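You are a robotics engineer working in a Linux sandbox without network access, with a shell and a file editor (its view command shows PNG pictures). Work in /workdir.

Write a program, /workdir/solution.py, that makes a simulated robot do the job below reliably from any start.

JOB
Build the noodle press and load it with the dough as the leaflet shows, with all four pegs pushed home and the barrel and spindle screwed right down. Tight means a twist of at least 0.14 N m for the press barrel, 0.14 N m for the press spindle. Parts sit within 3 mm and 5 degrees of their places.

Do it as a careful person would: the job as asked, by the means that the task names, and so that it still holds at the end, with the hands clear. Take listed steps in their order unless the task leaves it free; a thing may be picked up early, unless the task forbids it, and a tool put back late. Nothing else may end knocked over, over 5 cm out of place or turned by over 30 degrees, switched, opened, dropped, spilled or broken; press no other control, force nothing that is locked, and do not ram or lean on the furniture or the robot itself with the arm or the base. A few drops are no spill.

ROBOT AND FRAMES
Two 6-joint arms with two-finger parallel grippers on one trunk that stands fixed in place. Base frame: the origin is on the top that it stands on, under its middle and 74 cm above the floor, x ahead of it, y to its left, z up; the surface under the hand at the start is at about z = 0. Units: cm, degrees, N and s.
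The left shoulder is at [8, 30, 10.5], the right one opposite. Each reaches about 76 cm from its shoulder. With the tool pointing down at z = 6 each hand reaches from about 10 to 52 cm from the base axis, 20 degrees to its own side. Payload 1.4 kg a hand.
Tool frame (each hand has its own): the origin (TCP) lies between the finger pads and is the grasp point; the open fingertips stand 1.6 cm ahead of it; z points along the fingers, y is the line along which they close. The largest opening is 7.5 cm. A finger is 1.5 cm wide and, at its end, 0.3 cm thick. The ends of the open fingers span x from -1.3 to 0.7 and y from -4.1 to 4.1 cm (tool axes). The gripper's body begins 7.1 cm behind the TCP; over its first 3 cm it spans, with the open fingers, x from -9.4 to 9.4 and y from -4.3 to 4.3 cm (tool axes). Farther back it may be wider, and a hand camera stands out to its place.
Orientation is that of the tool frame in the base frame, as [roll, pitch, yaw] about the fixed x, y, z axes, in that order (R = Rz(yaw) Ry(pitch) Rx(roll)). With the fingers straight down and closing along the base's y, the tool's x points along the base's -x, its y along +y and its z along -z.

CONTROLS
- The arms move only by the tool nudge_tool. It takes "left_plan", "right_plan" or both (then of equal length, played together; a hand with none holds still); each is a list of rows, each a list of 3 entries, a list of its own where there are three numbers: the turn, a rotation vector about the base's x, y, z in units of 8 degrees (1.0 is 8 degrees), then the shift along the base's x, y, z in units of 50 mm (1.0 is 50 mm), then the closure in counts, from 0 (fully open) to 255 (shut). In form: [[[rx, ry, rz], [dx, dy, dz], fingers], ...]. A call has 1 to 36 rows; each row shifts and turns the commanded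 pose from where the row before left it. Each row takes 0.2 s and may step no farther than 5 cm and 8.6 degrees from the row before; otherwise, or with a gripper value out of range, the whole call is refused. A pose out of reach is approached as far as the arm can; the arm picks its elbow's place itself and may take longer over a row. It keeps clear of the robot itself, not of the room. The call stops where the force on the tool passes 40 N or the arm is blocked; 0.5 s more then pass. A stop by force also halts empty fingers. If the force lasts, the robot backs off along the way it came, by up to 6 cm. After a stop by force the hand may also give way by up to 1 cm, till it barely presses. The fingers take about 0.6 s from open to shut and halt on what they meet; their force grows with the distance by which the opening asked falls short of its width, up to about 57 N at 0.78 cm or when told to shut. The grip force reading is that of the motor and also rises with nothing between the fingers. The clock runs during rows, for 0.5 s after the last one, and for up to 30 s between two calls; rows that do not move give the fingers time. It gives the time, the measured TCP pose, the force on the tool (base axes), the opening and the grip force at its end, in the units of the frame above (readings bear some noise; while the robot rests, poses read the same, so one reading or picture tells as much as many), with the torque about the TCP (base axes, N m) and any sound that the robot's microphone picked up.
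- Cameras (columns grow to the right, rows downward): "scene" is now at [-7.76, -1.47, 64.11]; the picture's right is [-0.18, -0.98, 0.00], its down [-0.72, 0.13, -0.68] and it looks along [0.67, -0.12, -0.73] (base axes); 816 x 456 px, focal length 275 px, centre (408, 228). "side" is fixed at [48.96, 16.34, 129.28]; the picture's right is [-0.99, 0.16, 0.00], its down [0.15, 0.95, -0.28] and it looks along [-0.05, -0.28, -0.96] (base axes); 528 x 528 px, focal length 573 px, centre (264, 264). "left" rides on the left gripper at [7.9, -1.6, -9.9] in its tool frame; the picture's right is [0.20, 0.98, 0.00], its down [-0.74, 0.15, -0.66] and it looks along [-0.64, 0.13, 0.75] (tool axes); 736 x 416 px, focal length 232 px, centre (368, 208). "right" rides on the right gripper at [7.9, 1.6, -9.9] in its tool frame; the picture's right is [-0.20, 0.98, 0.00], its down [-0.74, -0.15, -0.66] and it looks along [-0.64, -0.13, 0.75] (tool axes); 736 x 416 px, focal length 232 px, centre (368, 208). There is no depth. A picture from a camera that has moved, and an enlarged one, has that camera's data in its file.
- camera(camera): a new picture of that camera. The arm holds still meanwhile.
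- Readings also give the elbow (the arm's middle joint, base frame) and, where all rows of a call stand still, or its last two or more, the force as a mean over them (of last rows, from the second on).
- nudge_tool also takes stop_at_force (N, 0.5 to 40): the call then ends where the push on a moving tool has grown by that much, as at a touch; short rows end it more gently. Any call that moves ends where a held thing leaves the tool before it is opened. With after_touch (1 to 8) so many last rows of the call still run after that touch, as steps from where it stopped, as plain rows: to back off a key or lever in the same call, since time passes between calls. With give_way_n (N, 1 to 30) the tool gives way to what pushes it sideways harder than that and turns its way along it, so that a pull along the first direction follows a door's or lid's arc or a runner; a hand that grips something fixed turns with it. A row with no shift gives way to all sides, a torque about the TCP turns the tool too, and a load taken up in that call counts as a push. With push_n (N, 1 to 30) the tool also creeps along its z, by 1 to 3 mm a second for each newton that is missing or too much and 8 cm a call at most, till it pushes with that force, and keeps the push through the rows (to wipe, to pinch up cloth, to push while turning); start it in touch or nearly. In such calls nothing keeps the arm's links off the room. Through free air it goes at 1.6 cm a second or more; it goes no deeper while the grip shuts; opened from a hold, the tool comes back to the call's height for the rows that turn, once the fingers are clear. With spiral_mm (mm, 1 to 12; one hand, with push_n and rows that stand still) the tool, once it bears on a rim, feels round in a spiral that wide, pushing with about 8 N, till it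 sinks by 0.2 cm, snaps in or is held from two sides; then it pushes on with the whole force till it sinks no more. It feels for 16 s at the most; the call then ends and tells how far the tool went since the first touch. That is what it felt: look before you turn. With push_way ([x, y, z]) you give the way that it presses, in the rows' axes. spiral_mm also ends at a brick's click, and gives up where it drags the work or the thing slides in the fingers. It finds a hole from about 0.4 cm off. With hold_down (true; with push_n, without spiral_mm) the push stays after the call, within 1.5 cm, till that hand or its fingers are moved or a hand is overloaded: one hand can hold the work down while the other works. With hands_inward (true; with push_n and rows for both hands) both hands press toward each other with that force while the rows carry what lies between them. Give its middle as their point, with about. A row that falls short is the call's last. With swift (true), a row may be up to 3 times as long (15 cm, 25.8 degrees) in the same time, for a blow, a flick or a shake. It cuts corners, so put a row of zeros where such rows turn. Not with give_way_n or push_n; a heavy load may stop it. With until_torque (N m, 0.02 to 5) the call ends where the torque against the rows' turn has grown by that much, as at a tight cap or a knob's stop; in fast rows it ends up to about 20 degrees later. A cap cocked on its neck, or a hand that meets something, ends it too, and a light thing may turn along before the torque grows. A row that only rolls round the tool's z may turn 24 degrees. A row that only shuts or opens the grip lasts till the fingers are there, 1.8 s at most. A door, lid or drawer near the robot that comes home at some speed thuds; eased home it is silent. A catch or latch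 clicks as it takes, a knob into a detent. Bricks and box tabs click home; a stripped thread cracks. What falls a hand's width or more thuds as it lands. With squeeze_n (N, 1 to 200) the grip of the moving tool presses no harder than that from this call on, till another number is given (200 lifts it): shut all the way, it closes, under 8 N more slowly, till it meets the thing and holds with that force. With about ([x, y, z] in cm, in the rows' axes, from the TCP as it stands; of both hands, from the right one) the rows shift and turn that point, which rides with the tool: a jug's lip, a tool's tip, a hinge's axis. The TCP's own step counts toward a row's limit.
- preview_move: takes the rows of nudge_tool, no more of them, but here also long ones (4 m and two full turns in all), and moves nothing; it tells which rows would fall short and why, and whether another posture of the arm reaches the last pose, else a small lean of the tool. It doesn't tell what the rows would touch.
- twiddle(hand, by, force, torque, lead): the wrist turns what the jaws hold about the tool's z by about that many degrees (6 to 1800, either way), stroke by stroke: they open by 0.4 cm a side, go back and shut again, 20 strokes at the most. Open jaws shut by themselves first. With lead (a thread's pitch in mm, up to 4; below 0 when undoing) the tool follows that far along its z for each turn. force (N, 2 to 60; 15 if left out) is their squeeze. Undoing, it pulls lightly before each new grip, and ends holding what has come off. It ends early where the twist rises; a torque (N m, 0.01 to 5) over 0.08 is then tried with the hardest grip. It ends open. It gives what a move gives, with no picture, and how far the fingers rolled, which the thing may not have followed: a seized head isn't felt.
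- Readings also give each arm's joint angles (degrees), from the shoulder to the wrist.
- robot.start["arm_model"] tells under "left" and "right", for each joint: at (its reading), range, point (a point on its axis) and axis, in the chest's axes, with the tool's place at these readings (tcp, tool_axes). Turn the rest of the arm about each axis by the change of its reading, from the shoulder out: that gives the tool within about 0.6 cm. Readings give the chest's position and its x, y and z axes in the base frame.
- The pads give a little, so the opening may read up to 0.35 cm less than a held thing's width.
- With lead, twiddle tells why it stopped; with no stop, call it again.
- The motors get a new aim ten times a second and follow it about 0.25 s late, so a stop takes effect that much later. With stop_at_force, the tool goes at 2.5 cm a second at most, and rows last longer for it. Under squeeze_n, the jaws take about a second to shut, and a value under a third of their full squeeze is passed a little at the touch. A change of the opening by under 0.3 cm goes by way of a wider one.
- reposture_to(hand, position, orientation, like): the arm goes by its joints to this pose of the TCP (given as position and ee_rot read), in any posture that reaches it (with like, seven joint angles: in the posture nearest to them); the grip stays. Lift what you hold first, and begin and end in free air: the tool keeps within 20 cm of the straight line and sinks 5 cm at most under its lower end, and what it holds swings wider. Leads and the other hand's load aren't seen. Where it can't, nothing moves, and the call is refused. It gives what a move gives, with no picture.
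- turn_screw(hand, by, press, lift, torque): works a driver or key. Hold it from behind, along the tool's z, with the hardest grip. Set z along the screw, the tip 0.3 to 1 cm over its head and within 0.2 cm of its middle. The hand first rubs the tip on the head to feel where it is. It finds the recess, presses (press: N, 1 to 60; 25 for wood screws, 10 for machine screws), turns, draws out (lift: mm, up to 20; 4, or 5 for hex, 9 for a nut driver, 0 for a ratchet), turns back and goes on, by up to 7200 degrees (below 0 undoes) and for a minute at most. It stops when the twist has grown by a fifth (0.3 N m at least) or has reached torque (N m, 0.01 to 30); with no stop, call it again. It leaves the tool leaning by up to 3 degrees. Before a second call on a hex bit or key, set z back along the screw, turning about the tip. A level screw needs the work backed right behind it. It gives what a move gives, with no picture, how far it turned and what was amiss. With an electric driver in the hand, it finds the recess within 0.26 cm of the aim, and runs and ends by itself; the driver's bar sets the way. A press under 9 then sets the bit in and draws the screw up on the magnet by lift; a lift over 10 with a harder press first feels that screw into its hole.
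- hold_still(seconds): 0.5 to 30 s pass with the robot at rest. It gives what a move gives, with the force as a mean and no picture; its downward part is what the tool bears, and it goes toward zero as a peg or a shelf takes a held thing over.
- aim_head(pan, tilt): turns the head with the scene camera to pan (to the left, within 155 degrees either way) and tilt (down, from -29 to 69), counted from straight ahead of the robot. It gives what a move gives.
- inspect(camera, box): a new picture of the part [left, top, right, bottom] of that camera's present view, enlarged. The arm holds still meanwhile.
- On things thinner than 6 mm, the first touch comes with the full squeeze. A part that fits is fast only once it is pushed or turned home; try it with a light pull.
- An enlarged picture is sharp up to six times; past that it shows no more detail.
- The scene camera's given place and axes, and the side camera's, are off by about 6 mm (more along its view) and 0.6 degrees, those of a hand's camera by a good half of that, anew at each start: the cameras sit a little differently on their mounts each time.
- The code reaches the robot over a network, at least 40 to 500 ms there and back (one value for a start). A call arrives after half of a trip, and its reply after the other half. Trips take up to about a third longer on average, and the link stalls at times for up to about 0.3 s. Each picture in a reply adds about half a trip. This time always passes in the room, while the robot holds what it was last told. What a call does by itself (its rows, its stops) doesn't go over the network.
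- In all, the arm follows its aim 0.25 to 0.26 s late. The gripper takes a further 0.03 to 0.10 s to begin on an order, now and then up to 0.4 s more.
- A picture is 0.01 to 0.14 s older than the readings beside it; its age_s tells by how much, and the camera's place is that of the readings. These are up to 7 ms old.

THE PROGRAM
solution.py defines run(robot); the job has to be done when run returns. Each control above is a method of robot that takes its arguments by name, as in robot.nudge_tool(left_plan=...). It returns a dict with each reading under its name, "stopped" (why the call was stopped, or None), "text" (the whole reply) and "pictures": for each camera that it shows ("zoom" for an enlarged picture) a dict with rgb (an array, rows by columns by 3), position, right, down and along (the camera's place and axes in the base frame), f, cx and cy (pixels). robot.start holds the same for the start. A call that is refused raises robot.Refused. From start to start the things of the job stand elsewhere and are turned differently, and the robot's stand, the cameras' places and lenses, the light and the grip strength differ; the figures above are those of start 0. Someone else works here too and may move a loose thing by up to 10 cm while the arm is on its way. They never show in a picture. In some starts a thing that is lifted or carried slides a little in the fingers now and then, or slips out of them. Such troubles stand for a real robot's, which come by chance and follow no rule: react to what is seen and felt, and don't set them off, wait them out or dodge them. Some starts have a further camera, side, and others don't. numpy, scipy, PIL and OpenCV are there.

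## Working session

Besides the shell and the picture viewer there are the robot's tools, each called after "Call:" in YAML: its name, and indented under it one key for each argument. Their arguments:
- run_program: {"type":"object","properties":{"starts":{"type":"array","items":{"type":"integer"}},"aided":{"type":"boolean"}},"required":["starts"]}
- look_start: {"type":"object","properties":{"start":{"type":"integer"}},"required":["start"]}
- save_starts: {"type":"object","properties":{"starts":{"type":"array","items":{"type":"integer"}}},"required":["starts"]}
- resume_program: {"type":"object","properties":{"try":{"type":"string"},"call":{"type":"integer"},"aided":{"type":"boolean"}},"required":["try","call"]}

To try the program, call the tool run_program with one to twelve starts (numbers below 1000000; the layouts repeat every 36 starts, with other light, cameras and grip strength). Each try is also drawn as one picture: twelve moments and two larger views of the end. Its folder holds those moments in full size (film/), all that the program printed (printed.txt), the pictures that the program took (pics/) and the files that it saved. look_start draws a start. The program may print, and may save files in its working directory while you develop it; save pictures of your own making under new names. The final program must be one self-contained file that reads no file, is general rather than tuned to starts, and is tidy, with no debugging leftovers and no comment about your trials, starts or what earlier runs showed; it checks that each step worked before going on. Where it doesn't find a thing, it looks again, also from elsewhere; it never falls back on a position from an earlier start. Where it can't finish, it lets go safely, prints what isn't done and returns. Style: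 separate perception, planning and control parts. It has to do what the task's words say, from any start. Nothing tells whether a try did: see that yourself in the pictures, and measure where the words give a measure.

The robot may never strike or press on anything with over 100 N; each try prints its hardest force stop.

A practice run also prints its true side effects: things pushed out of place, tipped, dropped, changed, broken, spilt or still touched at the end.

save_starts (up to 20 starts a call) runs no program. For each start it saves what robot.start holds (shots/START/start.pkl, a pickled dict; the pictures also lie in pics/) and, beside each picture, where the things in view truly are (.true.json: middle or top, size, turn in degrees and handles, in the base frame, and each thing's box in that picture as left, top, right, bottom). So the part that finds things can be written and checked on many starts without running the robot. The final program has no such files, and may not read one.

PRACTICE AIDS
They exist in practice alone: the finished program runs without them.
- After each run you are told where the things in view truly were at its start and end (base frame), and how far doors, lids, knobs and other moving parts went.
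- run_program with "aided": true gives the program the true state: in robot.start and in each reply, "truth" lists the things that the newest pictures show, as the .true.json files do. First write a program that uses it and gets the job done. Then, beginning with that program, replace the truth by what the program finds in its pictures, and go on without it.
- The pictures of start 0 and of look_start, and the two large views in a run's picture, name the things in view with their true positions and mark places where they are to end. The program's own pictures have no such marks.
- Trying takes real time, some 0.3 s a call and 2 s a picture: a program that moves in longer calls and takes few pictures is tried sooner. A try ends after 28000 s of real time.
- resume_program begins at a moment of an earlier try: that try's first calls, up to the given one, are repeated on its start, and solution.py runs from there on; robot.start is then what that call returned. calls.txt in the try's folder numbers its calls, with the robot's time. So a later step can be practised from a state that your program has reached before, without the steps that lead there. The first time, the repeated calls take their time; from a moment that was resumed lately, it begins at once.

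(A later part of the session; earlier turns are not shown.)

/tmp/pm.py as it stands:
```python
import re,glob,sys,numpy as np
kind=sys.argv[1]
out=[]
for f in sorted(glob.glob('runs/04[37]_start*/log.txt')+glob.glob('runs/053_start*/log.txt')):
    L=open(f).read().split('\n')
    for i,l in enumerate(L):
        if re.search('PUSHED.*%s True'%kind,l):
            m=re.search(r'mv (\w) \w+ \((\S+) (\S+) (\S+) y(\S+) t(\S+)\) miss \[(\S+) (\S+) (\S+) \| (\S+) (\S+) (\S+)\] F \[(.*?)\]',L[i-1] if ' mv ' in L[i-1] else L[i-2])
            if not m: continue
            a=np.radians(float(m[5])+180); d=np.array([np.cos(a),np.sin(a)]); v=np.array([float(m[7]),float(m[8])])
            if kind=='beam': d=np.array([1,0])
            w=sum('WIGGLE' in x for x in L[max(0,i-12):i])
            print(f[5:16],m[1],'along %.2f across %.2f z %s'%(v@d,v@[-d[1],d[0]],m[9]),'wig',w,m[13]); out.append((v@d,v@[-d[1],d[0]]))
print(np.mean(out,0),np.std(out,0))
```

```bash
cd /workdir; awk -F'[# ]' '$2>=255 && $2<=345' runs/053_start41/log.txt | grep -v "shake\|route" | cut -c1-200 | grep -v "mv . free" ; grep -h "CHECK.* die" runs/04[37]_start*/log.txt runs/053_start*/log.txt | cut -c1-150;  grep "spindle False" runs/04[37]_start*/log.txt runs/053_start*/log.txt
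```

```text
#255 t571    shut left (30, 0.0) 3.75 28.00
#259 t579   LOOK k0259 left True q held=0.83 mera=0.76 sure=0.79 tool [0.10 0.04 -0.05 | -0.1 0.2 0.0] base[0.02 -0.00 0.03 | -0.1 -0.2 0.4] held [-0.06 0.03 -0.03 | -0.1 -0.2 0.1] cpu 0.4
#265 t594    mv l CONT (33.59 9.88 13.62 y178.6 t148.5) miss [0.17 -0.19 0.68 | -0.9 -1.2 -0.3] F [-0.3, 0.5, 2.3] M [-0.02, 0.08, -0.02] op 3.75 
#267 t604    mv l CONT (34.00 9.69 13.61 y179.1 t147.6) miss [0.58 -0.38 0.98 | -1.2 -2.1 -0.0] F [-1.2, -0.4, 2.2] M [-0.02, 0.04, 0.0] op 3.75 
#267 t604  WIGGLE die -0.60 dist 0.39
#268 t606    mv l CONT (33.97 9.69 13.63 y179.1 t147.7) miss [0.55 -0.39 0.70 | -1.1 -2.0 0.0] F [-0.6, 0.7, 0.2] M [0.01, -0.03, 0.01] op 3.75 
#268 t606  PUSHED die True dist 0.41
#269 t608    mv l CONT (33.42 10.15 13.70 y178.3 t149.3) miss [0.00 0.08 0.05 | 0.1 -0.5 -0.0] F [0.3, 0.1, -1.3] M [-0.01, 0.01, 0.01] op 3.75 
#270 t609    mv l CONT (33.32 10.13 13.65 y178.0 t149.9) miss [-0.11 0.07 -0.01 | 0.1 0.2 -0.4] F [-0.6, 1.3, -0.3] M [-0.02, 0.01, -0.03] op 3.75 
#274 t613   CHECK k0274 die q sure=0.57 sure=0.78 col=0.76 [0.07 0.30 0.22 | 16.0 -3.6 0.4] (0.07 0.30 11.05 y-104.7 t16.4) False
#274 t613 MISHAP Mishap the die does not sit right fit_part < do_step < insist
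#286 t621   REVIEW missing [] cpu 0.7
#286 t621   FOUND [] cpu 0.0
#286 t621  PLAN left die (33.49 10.05 11.06 y-1.3 t16.3) cost 1.6 grip 2 w3.9 tool tilt 14 head -2 put None cpu 0.1
#289 t634   LOOK k0289 left True q mera=0.79 sure=0.86 tool [0.01 -0.10 -0.01 | -0.1 0.1 -0.1] die[-0.03 -0.00 -0.04 | -0.1 -0.3 0.0]  cpu 0.3
#293 t644    shut left (30, 0.0) 3.75 28.40
#297 t650   LOOK k0297 left True q held=0.83 mera=0.78 sure=0.76 tool [0.06 -0.01 -0.03 | -0.0 0.0 0.1] base[-0.01 -0.04 0.01 | -0.0 -0.1 -0.0] held [-0.03 0.04 -0.03 | -0.3 0.0 0.2] cpu 0.3
#301 t660    mv l CONT (33.45 9.82 13.67 y-165.9 t149.6) miss [0.05 -0.07 0.68 | -0.6 -0.4 0.2] F [-0.2, -0.6, 3.7] M [-0.05, 0.08, -0.03] op 3.75 
#303 t669    mv l CONT (34.04 9.60 13.66 y-165.2 t147.5) miss [0.64 -0.30 0.96 | -0.7 -2.5 0.4] F [0.2, 0.0, 3.0] M [0.03, -0.06, 0.03] op 3.75 
#303 t669  WIGGLE die -0.60 dist 0.38
#304 t671    mv l CONT (33.95 9.71 13.69 y-165.3 t148.0) miss [0.54 -0.19 0.70 | -0.8 -2.0 0.4] F [-1.6, -0.4, -0.8] M [0.01, -0.03, 0.01] op 3.75 
#304 t671  PUSHED die True dist 0.41
#305 t673    mv l CONT (33.43 10.07 13.86 y-166.2 t149.4) miss [0.03 0.18 0.16 | 0.2 -0.4 0.3] F [-0.1, -0.1, -1.0] M [0.03, -0.03, 0.0] op 3.75 
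#306 t674    mv l CONT (33.22 10.06 13.72 y-166.5 t150.2) miss [-0.19 0.17 -0.01 | 0.2 0.5 0.1] F [0.3, -1.7, -0.4] M [0.04, 0.0, 0.01] op 3.75 
#310 t678   CHECK k0310 die q sure=0.51 sure=0.76 col=0.74 [0.12 0.34 0.23 | 16.9 -3.6 1.1] (0.12 0.34 11.06 y-88.3 t17.3) False
#310 t678 MISHAP Mishap the die does not sit right fit_part < do_step < insist
#322 t686   REVIEW missing [] cpu 0.7
#322 t686   FOUND [] cpu 0.0
#322 t686  PLAN left die (33.46 10.02 11.08 y15.0 t17.2) cost 3.9 grip 2 w3.9 tool tilt 13 head -1 put None cpu 0.1
#325 t699   LOOK k0325 left True q mera=0.79 sure=0.85 tool [0.05 -0.04 -0.01 | -0.0 0.1 0.0] die[-0.02 -0.01 -0.06 | -0.2 -0.3 0.0]  cpu 0.2
#329 t710    shut left (30, 0.0) 3.75 27.90
#333 t714   LOOK k0333 left True q held=0.81 mera=0.77 sure=0.78 tool [0.07 0.04 -0.02 | -0.1 0.0 0.0] base[-0.01 0.06 0.03 | -0.1 -0.1 -0.0] held [-0.12 0.03 0.00 | -0.0 0.0 0.0] cpu 0.3
#335 t720    mv l CONT (33.61 10.03 13.05 y178.6 t149.5) miss [0.18 -0.01 0.30 | -0.0 -0.8 0.2] F [0.9, 0.1, 0.6] M [0.04, 0.03, 0.01] op 3.75 
#335 t720  PUSHED die True dist 0.01
#336 t721    mv l CONT (33.59 10.06 13.11 y178.6 t149.6) miss [0.16 0.02 0.05 | -0.0 -0.7 0.2] F [-0.2, 0.4, -1.2] M [0.03, -0.04, 0.01] op 3.75 
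#337 t722    mv l CONT (33.58 10.09 13.17 y178.6 t149.5) miss [0.14 0.06 0.09 | 0.0 -0.7 0.3] F [0.0, 0.7, -2.3] M [0.0, -0.02, 0.03] op 3.75 
#341 t726   CHECK k0341 die q mera=0.72 sure=0.51 sure=0.82 [0.01 -0.06 -0.11 | 0.1 0.1 0.0] (0.01 -0.06 10.72 y-105.0 t0.2) True
#341 t726 STATE s06 real 771 rss 400
#341 t726  PLAN right barrel (35.65 -18.11 0.48 y-22.6 t0.1) cost 0.3 grip 3 w4.8 tool tilt 45 head 82 put None cpu 0.1
#345 t738   LOOK k0345 right True q mera=0.80 sure=0.78 tool [0.01 -0.09 -0.02 | 0.3 -0.4 0.1] barrel[-0.09 -0.03 0.03 | -0.1 -0.1 -0.0]  cpu 0.3
#298 t601   CHECK k0298 die q mera=0.71 sure=0.56 sure=0.86 [0.02 -0.09 -0.13 | 0.0 -0.1 -0.0] (0.02 -0.09 10.70 y-75.0 t0.1) True
#247 t567   CHECK k0247 die q mera=0.70 sure=0.52 sure=0.83 [0.03 -0.09 -0.13 | 0.2 -0.1 -0.0] (0.03 -0.09 10.70 y-75.0 t0.2) True
#269 t537   CHECK k0269 die q mera=0.74 sure=0.53 sure=0.79 [-0.03 -0.08 -0.13 | 0.3 0.1 -0.0] (-0.03 -0.08 10.70 y-105.0 t0.3) True
#257 t499   CHECK k0257 die q mera=0.69 sure=0.53 sure=0.76 [0.01 -0.09 -0.12 | 0.2 -0.0 -0.0] (0.01 -0.09 10.71 y-75.0 t0.3) True
#287 t559   CHECK k0287 die q mera=0.74 sure=0.72 sure=0.87 [0.05 -0.20 -0.17 | 0.0 -0.0 0.0] (0.05 -0.20 10.66 y-75.0 t0.0) True
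#285 t573   CHECK k0285 die q mera=0.72 sure=0.58 sure=0.84 [0.00 -0.12 -0.14 | -0.1 0.0 -0.0] (0.00 -0.12 10.69 y-75.0 t0.1) True
#265 t524   CHECK k0265 die q mera=0.73 sure=0.54 sure=0.82 [-0.06 -0.08 -0.13 | 0.3 0.1 -0.0] (-0.06 -0.08 10.70 y-90.0 t0.3) True
#312 t686   CHECK k0312 die q mera=0.71 sure=0.70 sure=0.86 [0.01 -0.17 -0.16 | 0.0 -0.1 -0.0] (0.01 -0.17 10.67 y-75.0 t0.1) True
#284 t546   CHECK k0284 die q mera=0.73 sure=0.52 sure=0.80 [-0.03 -0.09 -0.11 | 0.2 0.2 0.0] (-0.03 -0.09 10.72 y-105.0 t0.2) True
#268 t508   CHECK k0268 die q mera=0.69 sure=0.50 sure=0.77 [-0.00 -0.06 -0.12 | 0.3 0.0 0.0] (-0.00 -0.06 10.71 y-105.0 t0.3) True
#259 t498   CHECK k0259 die q mera=0.68 sure=0.51 sure=0.80 [-0.03 -0.07 -0.12 | 0.3 -0.0 0.0] (-0.03 -0.07 10.71 y-75.0 t0.3) True
#281 t594   CHECK k0281 die q mera=0.70 sure=0.51 sure=0.84 [-0.02 -0.13 -0.14 | -0.0 -0.0 -0.0] (-0.02 -0.13 10.69 y-75.0 t0.1) True
#273 t509   CHECK k0273 die q mera=0.75 sure=0.56 sure=0.79 [-0.02 -0.09 -0.13 | 0.3 0.1 0.0] (-0.02 -0.09 10.70 y-105.0 t0.3) True
#262 t513   CHECK k0262 die q mera=0.77 sure=0.72 sure=0.86 [0.01 -0.18 -0.13 | 0.0 -0.0 -0.0] (0.01 -0.18 10.70 y-90.0 t0.0) True
#285 t542   CHECK k0285 die q mera=0.75 sure=0.61 sure=0.84 [-0.01 -0.07 -0.18 | 0.4 0.1 -0.0] (-0.01 -0.07 10.65 y-90.0 t0.4) True
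#274 t613   CHECK k0274 die q sure=0.57 sure=0.78 col=0.76 [0.07 0.30 0.22 | 16.0 -3.6 0.4] (0.07 0.30 11.05 y-104.7 t16.4) False
#310 t678   CHECK k0310 die q sure=0.51 sure=0.76 col=0.74 [0.12 0.34 0.23 | 16.9 -3.6 1.1] (0.12 0.34 11.06 y-88.3 t17.3) False
#341 t726   CHECK k0341 die q mera=0.72 sure=0.51 sure=0.82 [0.01 -0.06 -0.11 | 0.1 0.1 0.0] (0.01 -0.06 10.72 y-105.0 t0.2) True
#295 t630   CHECK k0295 die q mera=0.73 sure=0.48 sure=0.81 [0.00 -0.11 -0.12 | 0.1 0.1 -0.0] (0.00 -0.11 10.71 y-90.0 t0.1) True
#311 t653   CHECK k0311 die q mera=0.74 sure=0.51 sure=0.80 [0.02 -0.09 -0.14 | 0.1 -0.1 0.0] (0.02 -0.09 10.69 y-75.0 t0.1) True
#369 t722   CHECK k0369 die q mera=0.69 sure=0.54 sure=0.84 [-0.01 0.15 -0.13 | -0.2 0.0 -0.0] (-0.01 0.15 10.70 y105.0 t0.2) True
#248 t524   CHECK k0248 die q mera=0.75 sure=0.58 sure=0.84 [0.02 -0.05 -0.11 | 0.1 -0.0 -0.0] (0.02 -0.05 10.72 y-90.0 t0.1) True
#301 t612   CHECK k0301 die q mera=0.68 sure=0.58 sure=0.80 [-0.01 0.08 -0.12 | -0.3 -0.0 0.0] (-0.01 0.08 10.71 y105.0 t0.3) True
#272 t590   CHECK k0272 die q mera=0.71 sure=0.49 sure=0.77 [-0.02 0.05 -0.11 | -0.2 0.0 0.0] (-0.02 0.05 10.72 y105.0 t0.2) True
#391 t830   CHECK k0391 die q mera=0.76 sure=0.77 sure=0.86 [-0.05 -0.23 -0.17 | 0.0 0.2 0.0] (-0.05 -0.23 10.66 y-105.0 t0.2) True
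runs/047_start7/log.txt:#563 t1084  PUSHED spindle False dist 1.64
runs/047_start7/log.txt:#573 t1106  PUSHED spindle False dist 1.46
runs/047_start7/log.txt:#584 t1129  PUSHED spindle False dist 1.51
runs/047_start7/log.txt:#596 t1156  PUSHED spindle False dist 1.46
runs/053_start61/log.txt:#785 t1620  PUSHED spindle False dist 1.27
```

```bash
cd /workdir; for k in barrel plunger bowl "lower peg" "upper peg"; do echo $k; python /tmp/pm.py "$k" | tail -1; done; python /tmp/pm.py die;  awk -F'[# ]' '$2>=770 && $2<=835' runs/053_start61/log.txt | grep -v "shake\|route" | cut -c1-200 | head -20; awk -F'[# ]' '$2>=776 && $2<=830' runs/053_start47/log.txt | grep -v "shake\|route" | cut -c1-200 | head -30
```

```text
barrel
[ 0.00010034 -0.03380553] [0.04563624 0.05332987]
plunger
[0.01872971 0.00992148] [0.05856853 0.07418287]
bowl
[ 0.14748032 -0.02863878] [0.05613513 0.06947102]
lower peg
[-0.0046308  -0.00119363] [0.12447577 0.06034276]
upper peg
[-0.02361605 -0.00561645] [0.05677306 0.07842053]
043_start0/ r along 0.12 across 0.07 z 0.15 wig 0 -0.1, -0.1, 1.0
043_start1/ r along 0.19 across 0.12 z 0.29 wig 1 -0.9, -1.4, -0.6
043_start10 l along 0.21 across -0.04 z 0.10 wig 0 -0.2, -1.9, 0.1
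043_start13 r along 0.16 across 0.08 z 0.39 wig 0 -0.8, 0.8, -1.0
043_start17 r along 0.07 across 0.05 z 0.20 wig 0 0.7, 0.6, -0.5
043_start2/ r along 0.11 across 0.13 z 0.34 wig 0 0.3, 0.4, 0.3
043_start24 r along 0.15 across -0.07 z 0.15 wig 0 0.2, 0.5, 0.7
043_start4/ r along 0.13 across 0.05 z 0.33 wig 0 1.0, 0.5, 0.5
043_start7/ l along 0.11 across -0.14 z 0.27 wig 0 -0.6, 0.1, 2.8
043_start8/ l along 0.07 across -0.01 z 0.13 wig 0 0.1, 0.4, 1.1
047_start13 r along 0.11 across 0.03 z 0.31 wig 0 -0.1, 1.0, 0.9
047_start2/ r along 0.21 across -0.04 z 0.18 wig 1 -1.0, -0.1, -1.8
047_start22 l along 0.20 across -0.05 z 0.21 wig 0 0.6, -0.7, 1.5
047_start7/ l along 0.14 across 0.03 z 0.14 wig 0 -1.2, 0.0, 0.2
053_start39 l along 0.01 across -0.00 z 0.38 wig 0 0.8, -0.2, 0.7
053_start41 l along 0.56 across -0.38 z 0.70 wig 1 -0.6, 0.7, 0.2
053_start41 l along 0.47 across -0.32 z 0.70 wig 1 -1.6, -0.4, -0.8
053_start41 l along 0.18 across -0.01 z 0.30 wig 0 0.9, 0.1, 0.6
053_start42 r along 0.23 across -0.07 z 0.21 wig 1 -1.0, -0.6, -1.9
053_start45 r along 0.17 across -0.01 z 0.31 wig 0 0.1, 0.6, 0.3
053_start47 r along 0.11 across 0.11 z 0.20 wig 0 1.0, 0.3, -1.0
053_start50 l along 0.05 across -0.03 z 0.19 wig 0 0.2, -0.6, -0.1
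053_start54 r along 0.07 across 0.05 z 0.32 wig 0 -0.1, 1.0, -0.8
053_start56 r along 0.15 across 0.01 z 0.19 wig 0 0.5, -0.1, 1.5
053_start61 l along 0.25 across 0.03 z 0.34 wig 1 -0.1, 2.0, -2.7
[ 0.1690389  -0.01595686] [0.11781304 0.11694151]
#770 t1584   LOOK k0770 right True q mera=0.73 sure=0.71 tool [0.04 0.13 -0.04 | -0.7 -0.5 -0.1] spindle[0.24 0.33 0.08 | 0.6 0.4 1.9]  cpu 0.2
#771 t1586    mv r free (48.41 -51.93 8.12 y-164.2 t124.5) miss [-0.01 0.18 0.09 | 0.2 0.1 0.2] F [0.2, 0.7, 0.5] M [-0.01, -0.01, 0.04] op 4.77 
#773 t1590    mv r free (49.75 -51.83 7.32 y-163.7 t124.0) miss [-0.02 -0.02 0.23 | -0.3 -0.5 -0.2] F [-1.2, -0.2, 0.0] M [0.03, -0.03, 0.06] op 4.77 
#774 t1591    mv r free (49.78 -51.87 7.28 y-163.7 t124.1) miss [0.01 -0.06 0.19 | -0.3 -0.3 -0.2] F [-0.4, 0.7, 0.3] M [-0.03, 0.01, -0.01] op 4.77 
#775 t1593    shut right (200.0, 0.0) 2.91 58.70
#776 t1595    mv r free (49.93 -51.67 10.47 y-164.9 t124.8) miss [0.05 0.13 -0.25 | 0.4 0.5 -0.0] F [0.3, -0.4, -2.3] M [-0.03, -0.03, 0.02] op 2.91 
#777 t1602    mv r free (31.89 -1.15 31.79 y-100.7 t125.4) miss [-0.13 0.01 -0.14 | -0.2 0.2 0.2] F [1.7, -0.3, -1.9] M [-0.02, 0.01, 0.01] op 2.88 
#779 t1602   LOOK k0779 right True q held=0.66 mera=0.76 sure=0.81 tool [0.05 0.02 -0.01 | 0.2 0.0 -0.1] base[-0.05 -0.05 0.00 | -0.1 -0.0 0.3] held [-0.05 -0.03 -0.11 | 0.4 0.1 -0.0] cpu 0.4
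#780 t1604    mv r free (31.93 -1.11 30.99 y-99.9 t125.5) miss [-0.05 -0.06 -0.05 | 0.1 0.1 0.1] F [1.0, 0.0, -1.0] M [-0.03, 0.05, -0.04] op 2.88 
#781 t1606    mv r CONT (32.07 -0.89 29.71 y-99.3 t125.2) miss [0.08 0.17 0.12 | 0.3 -0.3 0.3] F [0.6, 0.3, -1.3] M [-0.01, 0.01, -0.03] op 2.88 
#782 t1608    mv r CONT (32.05 -0.91 28.80 y-97.7 t124.3) miss [0.07 0.14 0.67 | 1.0 -1.4 0.4] F [1.0, 0.9, 0.2] M [-0.19, 0.09, 0.01] op 2.88 
#784 t1618    mv r CONT (32.02 -0.67 28.74 y-97.8 t123.2) miss [0.04 0.38 0.92 | 2.1 -1.2 0.7] F [0.1, 0.3, -0.6] M [0.24, 0.02, 0.03] op 2.87 
#784 t1618  WIGGLE spindle 0.30 dist 1.25
#785 t1620    mv r CONT (32.03 -0.69 28.77 y-98.3 t123.7) miss [0.03 0.36 0.65 | 1.7 -1.0 0.6] F [0.4, -0.1, -0.7] M [0.22, 0.03, 0.0] op 2.87 
#785 t1620  PUSHED spindle False dist 1.27
#786 t1622    mv r CONT (32.16 -0.98 29.01 y-101.2 t127.2) miss [0.17 0.07 -1.29 | -1.5 1.2 -0.1] F [0.2, -0.5, -7.8] M [0.25, -0.03, 0.03] op 2.87 
#787 t1624    mv r CONT (32.06 -1.06 28.90 y-98.8 t125.4) miss [0.07 -0.00 0.10 | 0.0 -0.8 -0.0] F [1.0, 0.4, 0.6] M [-0.21, 0.0, -0.03] op 2.87 
#788 t1628    mv r CONT (31.70 -0.66 28.79 y-149.3 t125.2) miss [0.19 0.08 0.08 | 0.0 -0.4 0.2] F [1.1, 1.1, -1.9] M [-0.08, -0.04, 0.05] op 2.86 
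#789 t1630    mv r CONT (31.67 -0.62 28.80 y-149.2 t125.3) miss [0.15 0.11 0.01 | -0.2 -0.3 0.2] F [1.0, 0.4, -1.7] M [0.05, -0.04, 0.05] op 2.86 
#790 t1631    mv r CONT (31.70 -0.64 28.80 y-149.4 t125.2) miss [0.16 0.08 -0.05 | -0.2 -0.3 0.0] F [0.1, 0.5, -0.3] M [-0.02, 0.03, 0.0] op 2.86 
#776 t1455    mv r free (39.04 -31.40 8.83 y-173.3 t116.4) miss [0.15 0.08 0.03 | 0.2 -0.4 0.0] F [0.9, 0.2, 1.0] M [0.05, 0.05, -0.01] op 7.50 
#778 t1455   LOOK k0778 right True q mera=0.78 sure=0.78 tool [-0.17 0.16 -0.11 | -0.3 0.1 0.1] spindle[-0.04 0.15 0.08 | 0.4 -0.1 -0.1]  cpu 0.3
#779 t1458    mv r free (41.17 -31.08 7.30 y-174.3 t116.7) miss [-0.02 0.09 -0.34 | 0.1 0.4 0.0] F [-0.9, 0.3, 0.8] M [0.01, 0.0, -0.01] op 7.50 
#781 t1462    mv r free (42.58 -31.05 6.92 y-174.4 t116.4) miss [-0.08 -0.03 0.02 | 0.1 -0.0 -0.2] F [-0.6, -1.3, 0.2] M [0.01, 0.02, -0.03] op 7.50 
#782 t1463    shut right (200.0, 0.0) 5.93 59.60
#783 t1466    mv r free (42.83 -30.94 10.64 y-174.5 t116.0) miss [0.04 0.08 0.10 | 0.3 -0.4 0.0] F [-0.4, -0.5, -2.4] M [-0.01, 0.0, 0.0] op 5.93 
#784 t1472    mv r free (33.15 14.40 31.65 y-160.7 t115.9) miss [-0.21 0.11 0.04 | 0.3 0.2 0.2] F [2.0, 2.4, -0.6] M [-0.05, 0.04, 0.03] op 5.93 
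#786 t1472   LOOK k0786 right True q held=0.69 mera=0.80 sure=0.87 tool [0.04 -0.04 -0.04 | -0.0 -0.3 -0.1] base[-0.09 0.05 0.00 | -0.0 0.1 0.4] held [-0.07 0.12 0.06 | -0.7 -0.2 1.1] cpu 0.3
#787 t1474    mv r free (33.27 14.50 30.20 y-156.0 t116.6) miss [0.08 0.06 -0.58 | -0.6 0.0 -0.1] F [0.6, -0.4, -0.7] M [-0.05, 0.03, -0.01] op 5.93 
#792 t1486    mv r CONT (33.24 14.42 30.00 y-158.8 t115.5) miss [0.05 -0.02 0.66 | 1.0 -0.5 -0.2] F [-0.6, -1.3, -2.5] M [0.0, -0.03, 0.02] op 5.93 
#792 t1486 MISHAP Mishap a pose is out of reach trace < wiggle < push_in < insert < fit_part < do_step < insist
#793 t1489    mv r CONT (27.56 12.32 33.00 y-159.6 t115.6) miss [0.05 -0.03 0.09 | 0.3 0.2 -0.1] F [0.4, -0.4, -2.2] M [-0.02, -0.01, 0.01] op 5.93 
#794 t1495    mv r free (13.22 6.46 10.54 y-70.2 t115.9) miss [0.04 -0.01 0.04 | 0.1 -0.1 -0.3] F [0.7, 0.1, -2.3] M [-0.01, -0.01, 0.01] op 5.93 
#795 t1495   LOOK k0795 right True q held=0.80 mera=0.79 tool [-0.24 -0.03 -0.12 | 0.3 0.2 0.4]  held [0.01 0.02 -0.02 | -0.0 -0.0 0.0] cpu 0.1
#796 t1497    mv r free (13.23 6.34 7.60 y-67.7 t116.3) miss [-0.03 0.03 -0.14 | -0.1 0.1 0.1] F [0.0, 0.6, -1.4] M [-0.01, -0.02, 0.01] op 5.93 
#797 t1499    mv r CONT (13.25 6.40 6.91 y-66.5 t116.2) miss [0.01 0.09 0.10 | 0.1 -0.4 0.0] F [-0.2, -0.2, -1.4] M [-0.04, 0.04, 0.01] op 5.93 
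#798 t1500    mv r CONT (13.29 6.39 6.93 y-66.7 t116.0) miss [0.03 0.05 0.05 | 0.2 -0.3 -0.2] F [0.5, 0.4, 3.0] M [-0.09, 0.02, -0.03] op 5.93 
#800 t1503    mv r free (14.53 2.40 8.65 y-68.1 t116.5) miss [-0.07 -0.10 -0.29 | -0.4 0.2 0.1] F [0.5, 1.4, 0.0] M [-0.01, 0.02, -0.03] op 7.50 
#801 t1509    mv r free (27.64 -43.31 33.98 y156.8 t131.9) miss [-0.08 0.01 0.11 | -0.0 -0.3 -0.4] F [-0.8, -0.7, -1.4] M [-0.03, -0.01, 0.02] op 7.50 
#808 t1509   REVIEW missing [] cpu 0.5
#808 t1509   FOUND [] cpu 0.0
#808 t1509  PLAN left spindle (13.68 7.11 0.01 y20.0 t0.1) cost 1.5 grip 13 w3.0 tool tilt 46 head -140 put None cpu 0.1
#809 t1518    mv l free (14.11 7.63 11.57 y40.5 t134.0) miss [-0.04 0.16 -0.08 | 0.4 0.4 -0.2] F [-0.8, 0.8, 0.7] M [0.06, 0.02, 0.01] op 4.77 
#811 t1518   LOOK k0811 left True q mera=0.79 sure=0.78 tool [-0.09 0.01 0.04 | 0.0 -0.6 -0.1] spindle[-0.42 -0.09 0.01 | -0.3 0.3 -0.7]  cpu 0.2
#812 t1521    mv l free (13.75 7.38 8.76 y39.1 t133.6) miss [-0.02 -0.03 -0.19 | -0.1 -0.1 -0.1] F [-0.5, -0.2, 1.2] M [0.08, -0.03, -0.01] op 4.77 
#814 t1525    mv l free (13.61 7.41 7.18 y39.8 t133.6) miss [-0.15 0.00 -0.11 | 0.2 0.1 0.2] F [0.2, 0.0, 0.5] M [0.0, 0.0, -0.04] op 4.77 
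#815 t1527    shut left (200.0, 0.0) 2.93 60.00
#816 t1529    mv l free (13.72 7.38 10.84 y39.6 t133.5) miss [-0.04 -0.02 -0.01 | 0.1 0.2 -0.0] F [-0.3, -0.9, -2.9] M [0.0, 0.0, 0.0] op 2.93 
#817 t1535    mv l free (33.44 15.14 31.61 y131.2 t134.3) miss [-0.16 0.14 -0.11 | 0.1 0.2 0.2] F [-1.0, 0.3, -2.6] M [0.0, -0.01, 0.01] op 2.91 
#819 t1535   LOOK k0819 left True q held=0.75 mera=0.76 sure=0.82 tool [-0.12 -0.05 0.10 | -0.1 -0.2 -0.1] base[0.06 0.18 0.05 | -0.1 0.1 -0.2] held [-0.21 0.19 0.14 | -0.4 -0.1 1.1] cpu 0.2
```

```bash
cd /workdir; wc -l src/*; cat src/80_job.py
```

```text
   155 src/10_geometry.py
   205 src/20_shapes.py
   140 src/22_hand.py
   328 src/25_parts.py
   148 src/28_world.py
   284 src/30_fit.py
   201 src/32_finder.py
    74 src/35_calibration.py
   317 src/40_eyes.py
   218 src/50_room.py
   105 src/52_holds.py
   354 src/54_planner.py
   209 src/60_arm.py
   208 src/70_skills.py
   456 src/80_job.py
    11 src/90_run.py
  3413 total


# ======================================================================
# Control: building the press
# ======================================================================

class Fitting:
    """A held part on its way into a seat; distances count from the seat, along the entry."""

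    def __init__(self, arm, press, seat, hold):
        self.arm, self.press, self.seat, self.part = arm, press, seat, arm.held
        self.place = shift(-seat.offset(seat.drop)) @ inverse(press.T) @ hold.part
        self.back = inverse(hold.tool) @ hold.back
        self.standoff = seat.travel + STANDOFF

    @property
    def entry(self):
        return self.press.T[:3, :3] @ self.seat.entry

    def part_at(self, distance):
        return self.press.T @ shift(self.seat.offset(distance)) @ self.place

    def tool_at(self, distance):
        return self.part_at(distance) @ inverse(self.part.T)

    def distance(self):
        return ((self.arm.tool @ self.part.T)[:3, 3] - self.part_at(0)[:3, 3]) @ self.entry

    def nose(self, distance):
        """The corners of the part's leading end."""
        corners = self.part.shape.vertices()
        depth = corners @ self.place[:3, :3].T @ self.seat.entry
        return apply(self.part_at(distance), corners[depth < depth.min() + 2.9])

    def focus(self):
        """Points round the spot where part and press meet."""
        return np.r_[self.nose(self.standoff), self.nose(self.standoff - 3)]


class Screwing:
    """A threaded part on the press and the hand that turns it; headings count in the base's frame."""

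    def __init__(self, world, seat, turning):
        self.world, self.seat, self.arm, self.grip = world, seat, turning.arm, turning.grip
        self.first, self.last = turning.heading, turning.heading - turning.span
        self.middle = turning.heading - turning.span / 2
        self.opening = opening_for(self.grip.width, 0.6)

    @property
    def place(self):
        return self.world.seated[self.seat]

    def height(self):
        return self.place[2, 3] - self.seat.pose[2, 3]

    def tool_at(self, heading):
        return self.world.one(BASE).T @ shift(self.place[:3, 3]) @ rot_z(heading) @ self.grip.pose

    def heading(self):
        fingers = (inverse(self.world.one(BASE).T) @ self.arm.tool)[:3, 2]
        return self.middle + wrap(azimuth(fingers) - self.middle)

    def arc_to(self, heading):
        return self.tool_at(np.linspace(self.heading(), heading, 12)[1:])

    def start(self):
        """The heading at which the next stroke begins, and how wide the part is between the fingers there."""
        if self.seat.kind is not SPINDLE:
            return self.first, self.grip.width
        bar = yaw_of(self.place)
        knob = self.first - max(0.0, (self.first - bar + 12) % 180 - 24)
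        ends = self.first - max(0.0, (self.first - bar + 96) % 180 - 6)
        return max((knob, 3.0), (ends, self.grip.width))

    def note_turn(self, degrees):
        sunk = min(PITCH * degrees / 360, max(self.height(), 0))
        self.world.set_seat(self.seat, shift(-sunk * UP) @ self.place @ rot_z(-degrees))


class Builder(Hands):
    """The skills that put the parts together."""
    SNUG, TIGHT = 0.18, 0.2      # N m: where a stroke stops, and what counts as tight for all the reading's error
    PEG_HOME = 3.25              # a peg's head and its post together are no wider than this

    @property
    def press(self):
        return self.world.one(BASE)

    def carry_base(self, move):
        """Carries the base level and just over the table, since its ring gives little to hold."""
        arm, base, way = move.arm, move.part, move.put
        start = base.T
        self.pick(arm, base, move.take)
        tools = way @ inverse(start) @ move.take.part @ inverse(base.T)
        arm.trace(shift(HOVER * UP) @ tools, 0.25)
        arm.slide(shift(0.6 * UP) @ tools[-1], 0.15)
        arm.slide(shift(-0.1 * UP) @ tools[-1], 0.1, False)
        self.release(arm, shift(BACK_OFF * UP) @ tools[-1], FINGER_GAP)
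        base.T = way[-1]
        self.world.things.append(base)
        if not self.eyes.look(arm, base):
            raise Mishap('the base is not where it was set down', base)

    def place_base(self):
        """Brings the base to the site, where both arms reach round it."""
        if not self.press:
            raise Mishap('the base is not found')
        for _ in range(12):
            way = self.planner.way_for_base()
            move, turn = distance_between(way[0], way[-1])
            arrived = move < 1.5 and turn < 6
            obstacles = self.planner.in_the_way(way[:1] if arrived else way)
            if obstacles:
                self.make(self.planner.move_off_site(obstacles[0]))
            elif arrived:
                self.planner.site, self.planner.reserved = self.press.T, self.press.T[None]
                return
            else:
                self.carry_base(self.planner.move_along(way))
        raise Mishap('the base does not get to its site')

    def take_for(self, seat):
        """Takes a part so that it can go into this seat; gives the arm that holds it."""
        for _ in range(6):
            try:
                move = self.planner.move_to_seat(seat)
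            except Stuck:
                for part in self.world.all(seat.kind):
                    self.examine(part)
                move = self.planner.move_to_seat(seat)
            self.make(move)
            if move.arm.held:
                return move.arm
        raise Mishap('the %s was not got into the hand' % seat.name)

    def line_up(self, fitting):
        """Looks and corrects till the part waits right before its seat; fails if it has slid in the fingers."""
        arm, seat, grip = fitting.arm, fitting.seat, fitting.arm.grip
        for again in range(4):
            before = self.press.centre
            if not (self.eyes.look_from_head(arm, fitting.focus()) if arm.grip.blind
                    else self.eyes.look(arm, self.press, fitting.focus())):
                raise Mishap('the %s and its place are not both in sight' % seat.name)
            if again and length(self.press.centre - before) > 0.7:
                raise Mishap('the press shifts as the %s comes near' % seat.name)
            if arm.grip is not grip:
                return False
            if arm.off(fitting.tool_at(fitting.distance())) < 0.35:
                break
            arm.settle(fitting.tool_at(fitting.standoff), 0.25)
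        arm.settle(fitting.tool_at(seat.travel + 0.45), 0.11, 4)
        return True

    def wiggle(self, fitting, distance):
        """Circles and rocks the part a little while it is pushed toward a distance."""
        across, nose = unit(np.cross(fitting.entry, self.press.T[:3, 1])), fitting.nose(distance)
        rock = min(3.0, 40 / length(np.ptp(nose, axis=0)))
        tools = []
        for angle in range(0, 721, 30):
            swell = np.sin(angle / 4 * RAD)
            aside, axis = apply(turned_about((0, 0, 0), fitting.entry, np.array([angle, -angle])), [across])[:, 0]
            tools.append(shift(0.6 * swell * aside) @ turned_about(nose.mean(0), axis, rock * min(2 * swell, 1)))
        fitting.arm.trace(np.array(tools) @ fitting.tool_at(distance), 0.15, False)

    def push_in(self, fitting):
        """Brings the part from the standoff to where it is let go; tells whether it got there."""
        arm, seat = fitting.arm, fitting.seat
        step, beyond = (0.5, 0.0) if seat.kind is PEG else (3.0, 0.3)
        snug = 0.13 if seat.kind is DIE else seat.slack
        stops = [*np.arange(seat.travel - 1, seat.drop + 0.2 * step, -step), seat.drop - beyond]
        for stop in stops:
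            arm.slide(fitting.tool_at(stop), 0.12 if stop in (stops[0], stops[-1]) else 0.25, False)
            if fitting.distance() > max(stop + 0.35, seat.drop + snug):
                self.wiggle(fitting, max(stop - 0.3, fitting.distance() - 1.0))
                arm.slide(fitting.tool_at(stop), 0.12, False)
            if fitting.distance() > max(stop + 0.35, seat.drop + seat.slack):
                return False
        lag = fitting.distance() - seat.drop
        if seat.kind is PEG and lag > 0.12:
            arm.slide(fitting.tool_at(seat.drop - lag), 0.12, False)
        return True

    def lower_dough(self, fitting):
        """Lowers the dough into the barrel's mouth; tells whether it hangs straight there, or has slid on in."""
        arm, grip, drop = fitting.arm, fitting.arm.grip, fitting.seat.drop
        try:
            arm.slide(fitting.tool_at(drop), 0.12, False)
        except Mishap as stop:
            if LOST not in str(stop):
                raise
            return True
        return self.eyes.look(arm, None, fitting.nose(drop)) and arm.grip is grip and fitting.distance() < drop + 0.6

    @staticmethod
    def draw_back(fitting):
        """Takes a blocked part back to the standoff; tells whether it came. One that sticks is left where it was."""
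        arm, blocked = fitting.arm, fitting.distance()
        for distance in np.linspace(blocked, fitting.standoff, int((fitting.standoff - blocked) / 1.5) + 2)[1:]:
            arm.slide(fitting.tool_at(distance), 0.25, False)
            if fitting.distance() < distance - 0.7:
                arm.slide(fitting.tool_at(blocked), 0.15, False)
                return False
        return True

    def insert(self, arm, seat):
        """Brings the held part into its seat, and keeps hold of it."""
        grip = fitting = None
        for _ in range(4):
            if arm.grip is not grip:
                grip = arm.grip
                hold, = self.planner.at_seat(arm, seat, [grip])
                if np.isinf(hold.cost):
                    raise Mishap('the %s cannot be fitted as it is held' % seat.name)
                fitting = Fitting(arm, self.press, seat, hold)
                self.travel(arm, arm.model.solve(fitting.tool_at(fitting.standoff)))
            if self.line_up(fitting):
                entered = self.lower_dough(fitting) if seat.kind is DOUGH else self.push_in(fitting)
                if entered or not self.draw_back(fitting):
                    return fitting
        raise Mishap('the %s does not go in' % seat.name)

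    def let_go(self, fitting):
        arm, seat = fitting.arm, fitting.seat
        tool = fitting.tool_at(max(fitting.distance(), seat.drop))
        arm.slide(tool, 0.15, False)
        self.release(arm, tool @ fitting.back, 0.5)

    def start_thread(self, fitting):
        """Gives a threaded part its first turn, as far as the arm can go in this grip."""
        arm, tool = fitting.arm, fitting.tool_at(fitting.distance() - 0.2)
        tools = turned_about(fitting.part_at(0)[:3, 3], UP, -np.arange(0, 61, 5.0)) @ tool
        room = Room(arm.model, self.planner.bodies(arm), [(fitting.part.shape, fitting.part_at(fitting.seat.drop))])
        costs = sum(room.cost(tools[1:] @ end, opening_for(arm.grip.width, 0.5)) for end in (ORIGIN, fitting.back))
        count = np.isfinite(np.cumsum(costs)).sum()
        if count > 2:
            arm.trace(tools[:count - 1], 0.5, False)
            fitting.place = fitting.place @ rot_z(-5.0 * (count - 2))

    def push_home(self, seat):
        """Pinches a peg's head and its post together, so that no force is left over to shift the press."""
        arm, hold = self.planner.pinch_for(seat)
        tool, back, peg = (inverse(self.press.T) @ T for T in (hold.tool, hold.back, hold.part))
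        self.travel(arm, arm.model.solve(hold.back), OPEN)
        focus = apply(hold.part @ shift(np.outer((-2.5, 0), (1, 0, 0))), PEG.skin).reshape(-1, 3)
        if not self.eyes.look(arm, self.press, focus):
            raise Mishap('the %s is not in sight' % seat.name)
        tool, back = self.press.T @ tool, self.press.T @ back
        inward = -self.press.T[:3, :3] @ seat.entry
        arm.settle(moved(tool, 0.5 * step_between(tool, back)), 0.2, 2)
        arm.settle(tool, 0.15, 2)
        arm.slide(shift((0.6 + seat.distance(peg)) * inward) @ tool, 0.15, False)
        arm.shut(25)
        arm.shut(45)
        width = arm.opening
        arm.open(OPEN)
        arm.slide(tool, 0.3)
        arm.slide(back)
        if width < self.PEG_HOME - 0.6:
            self.world.set_seat(seat, None)
            raise Mishap('the %s is not in its post' % seat.name)
        if width > self.PEG_HOME:
            raise Mishap('the %s is not home' % seat.name)
        self.world.set_seat(seat, seat.pose)

    def follow_thread(self, arm, seat):
        """Looks how far a threaded part has turned and sunk."""
        doubts = [spread((1, 1, 0.01), (0.15, 0.15, 0.2)), spread((2, 2, 0.01), (0.3, 0.3, 0.5))]
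        T = self.eyes.look_at_seat(arm, seat, self.world.seated[seat], doubts)
        if T is None:
            raise Mishap('the %s is not seen on its thread' % seat.name)
        self.world.set_seat(seat, level(T))

    def stroke(self, screwing, squeeze):
        """Turns the part till the hand's range ends or the part resists; gives the twist that it then bears."""
        arm, start = screwing.arm, screwing.heading()
        arm.shut(squeeze)
        try:
            arm.trace(screwing.arc_to(screwing.last), 0.8 if screwing.height() > 0.2 else 0.5, False,
                      until_torque=self.SNUG)
        except Mishap as stop:
            if 'torque' not in str(stop):
                raise
            arm.trace(screwing.arc_to(screwing.heading() - 5), 0.2, False)
        twist, turn = arm.torque[2], start - screwing.heading()
        arm.open(screwing.opening)
        screwing.note_turn(turn)
        return twist - arm.torque[2]

    def screw_down(self, seat):
        """Turns a part stroke by stroke till it is right down and tight."""
        screwing = Screwing(self.world, seat, self.planner.turning_for(seat))
        arm, firmness, tight = screwing.arm, 1.0, 0
        self.travel(arm, arm.model.solve(screwing.tool_at(screwing.middle) @ shift(0, 0, -BACK_OFF)), screwing.opening)
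        self.follow_thread(arm, seat)
        arm.slide(screwing.tool_at(screwing.middle))
        try:
            for count in range(45):
                arm.trace(screwing.arc_to(screwing.start()[0]), 0.9)
                if seat.kind is SPINDLE or count % 3 == 0 or tight:
                    self.follow_thread(arm, seat)
                heading, width = screwing.start()
                if abs(heading - screwing.heading()) > 4:
                    arm.trace(screwing.arc_to(heading), 0.9)
                if arm.off(screwing.tool_at(heading)) > 0.3:
                    arm.settle(screwing.tool_at(heading), 0.25, 2)
                twist = self.stroke(screwing, firmness * 80 / width)
                tight = tight + 1 if twist > self.TIGHT else 0
                if tight == 2:
                    break
                if not tight and twist > 0.1 and screwing.height() < 0.15:
                    firmness = min(1.25 * firmness, 2.0)
        finally:
            arm.open(screwing.opening)
            arm.trace(screwing.arc_to(screwing.middle), 0.9)
            arm.slide(arm.tool @ shift(0, 0, -BACK_OFF))
        self.follow_thread(arm, seat)
        if tight < 2 or screwing.height() > 0.25:
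            raise Mishap('the %s is not right down and tight' % seat.name)

    def check_seat(self, arm, seat, place):
        """Looks at a seat. A part that sits right there counts as fitted, one that sits wrong as loose."""
        if seat.kind is DOUGH:
            self.park(arm)
            found = place if self.eyes.dough_in_barrel() else None
        else:
            doubts = [spread(2, 0.2), spread(5, 0.6), spread(8, 1.0)]
            if seat.kind is POST:
                doubts = [spread((0.7, 0.7, 0.5), (0.1, 0.1, rise)) for rise in (0.2, 0.8)]
            if seat.kind is PEG:      # seen end-on it hardly shows its lean, but it lies on a board
                doubts = [spread((1, 1, turn), (move, move, 0.06)) for turn, move in ((2, 0.2), (5, 0.6), (10, 1.0))]
            found = self.eyes.look_at_seat(arm, seat, place, doubts)
        self.world.set_seat(seat, None)
        if found is not None and seat.holds(found):
            along = seat.distance(found) * (seat.kind is PEG or seat.kind in TURNING_GRIPS)
            turn = yaw_of(found) * (seat.kind is SPINDLE)
            self.world.set_seat(seat, shift(along * seat.entry) @ seat.pose @ rot_z(turn))
        elif found is not None:
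            self.world.things.append(Thing(seat.kind, self.press.T @ found))

    def visit_seat(self, seat):
        """Checks a seat with an empty hand."""
        arm, hold = self.planner.view_of(seat)
        if seat.kind is not DOUGH:
            self.travel(arm, arm.model.solve(hold.back), opening_for(hold.grip.width))
        expected = shift(seat.offset(seat.drop * (seat.kind is not DOUGH))) @ seat.pose
        self.check_seat(arm, seat, self.world.seated.get(seat, expected))

    def fit_part(self, seat):
        arm = self.take_for(seat)
        fitting = self.insert(arm, seat)
        if seat.kind in TURNING_GRIPS:
            self.start_thread(fitting)
        distance = {PEG: fitting.distance(), DOUGH: 0.0}.get(seat.kind, seat.drop)
        place = shift(distance * seat.entry) @ fitting.place
        self.let_go(fitting)
        self.world.set_seat(seat, place)
        self.check_seat(arm, seat, place)
        if seat not in self.world.seated:
            raise Mishap('the %s does not sit right' % seat.name)

    def do_step(self, seat):
        if seat not in self.world.seated:
            self.fit_part(seat)
        if seat.kind is PEG:
            self.push_home(seat)
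        if seat.kind in TURNING_GRIPS:
            self.screw_down(seat)


class Job(Builder):
    """The leaflet's steps in their order."""
    TRIES = 9
    TROUBLES = Mishap, Stuck, np.linalg.LinAlgError

    def __init__(self, robot):
        super().__init__(robot)
        self.steps_left = list(LEAFLET_ORDER)

    def insist(self, step, seat=None):
        """Does a step; after a mishap it takes stock and tries again."""
        self.planner.shunned, trouble = [], None
        for _ in range(self.TRIES):
            try:
                if trouble:
                    self.take_stock(seat, getattr(trouble, 'suspect', None))
                return step(seat) if seat else step()
            except self.TROUBLES as error:
                trouble = error
                self.report(error)
        raise Stuck(str(trouble))

    @staticmethod
    def report(trouble):
        print('Taking stock: %s.' % trouble)

    def take_stock(self, seat, suspect):
        """Gets both hands empty and out of the way, and looks where everything is."""
        self.clear_hands()
        if suspect in self.world.things:
            self.world.distrust(suspect)
        spots = self.eyes.review_table()
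        if not self.press:
            self.search(*spots)
        if seat and self.press and (seat in self.world.seated or seat.kind in self.world.missing()):
            self.visit_seat(seat)
            if self.world.missing():
                self.clear_hands()
                spots = self.eyes.review_table()
        self.search(*spots)
        if not self.press:
            raise Mishap('the base is not found')

    def survey_table(self):
        """Maps the table from the head; gives the spots on it, and which of them are hidden."""
        self.fold_arms()
        for pan, tilt in ((0, 55), (8, 48), (-8, 62)):
            self.robot.aim_head(pan=pan, tilt=tilt)
            spots = self.eyes.map_table()
            if len(self.world.trays()) == 2:
                return spots
        raise Stuck('the trays are not found')

    def get_ready(self):
        spots = self.survey_table()
        self.insist(self.calibrate_arms)
        self.insist(lambda: self.search(*spots))
        self.insist(self.planner.choose_site)

    def build(self):
        self.get_ready()
        self.insist(self.place_base)
        self.assemble()

    def assemble(self):
        while self.steps_left:
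            self.insist(self.do_step, self.steps_left[0])
            del self.steps_left[0]
        self.secure_pegs()

    def secure_pegs(self):
        """Pushes the upper pegs home once more, since turning the spindle works them loose."""
        for seat in LEAFLET_ORDER:
            if seat.kind is PEG and seat.pose[2, 3] > BEAM_Z:
                try:
                    self.push_home(seat)
                except self.TROUBLES as error:
                    self.report(error)

    def withdraw(self):
        """Sets down what is held and takes both hands away."""
        for _ in range(3):
            try:
                return self.clear_hands()
            except self.TROUBLES as error:
                self.report(error)
        print('The hands could not be taken clear.')
```

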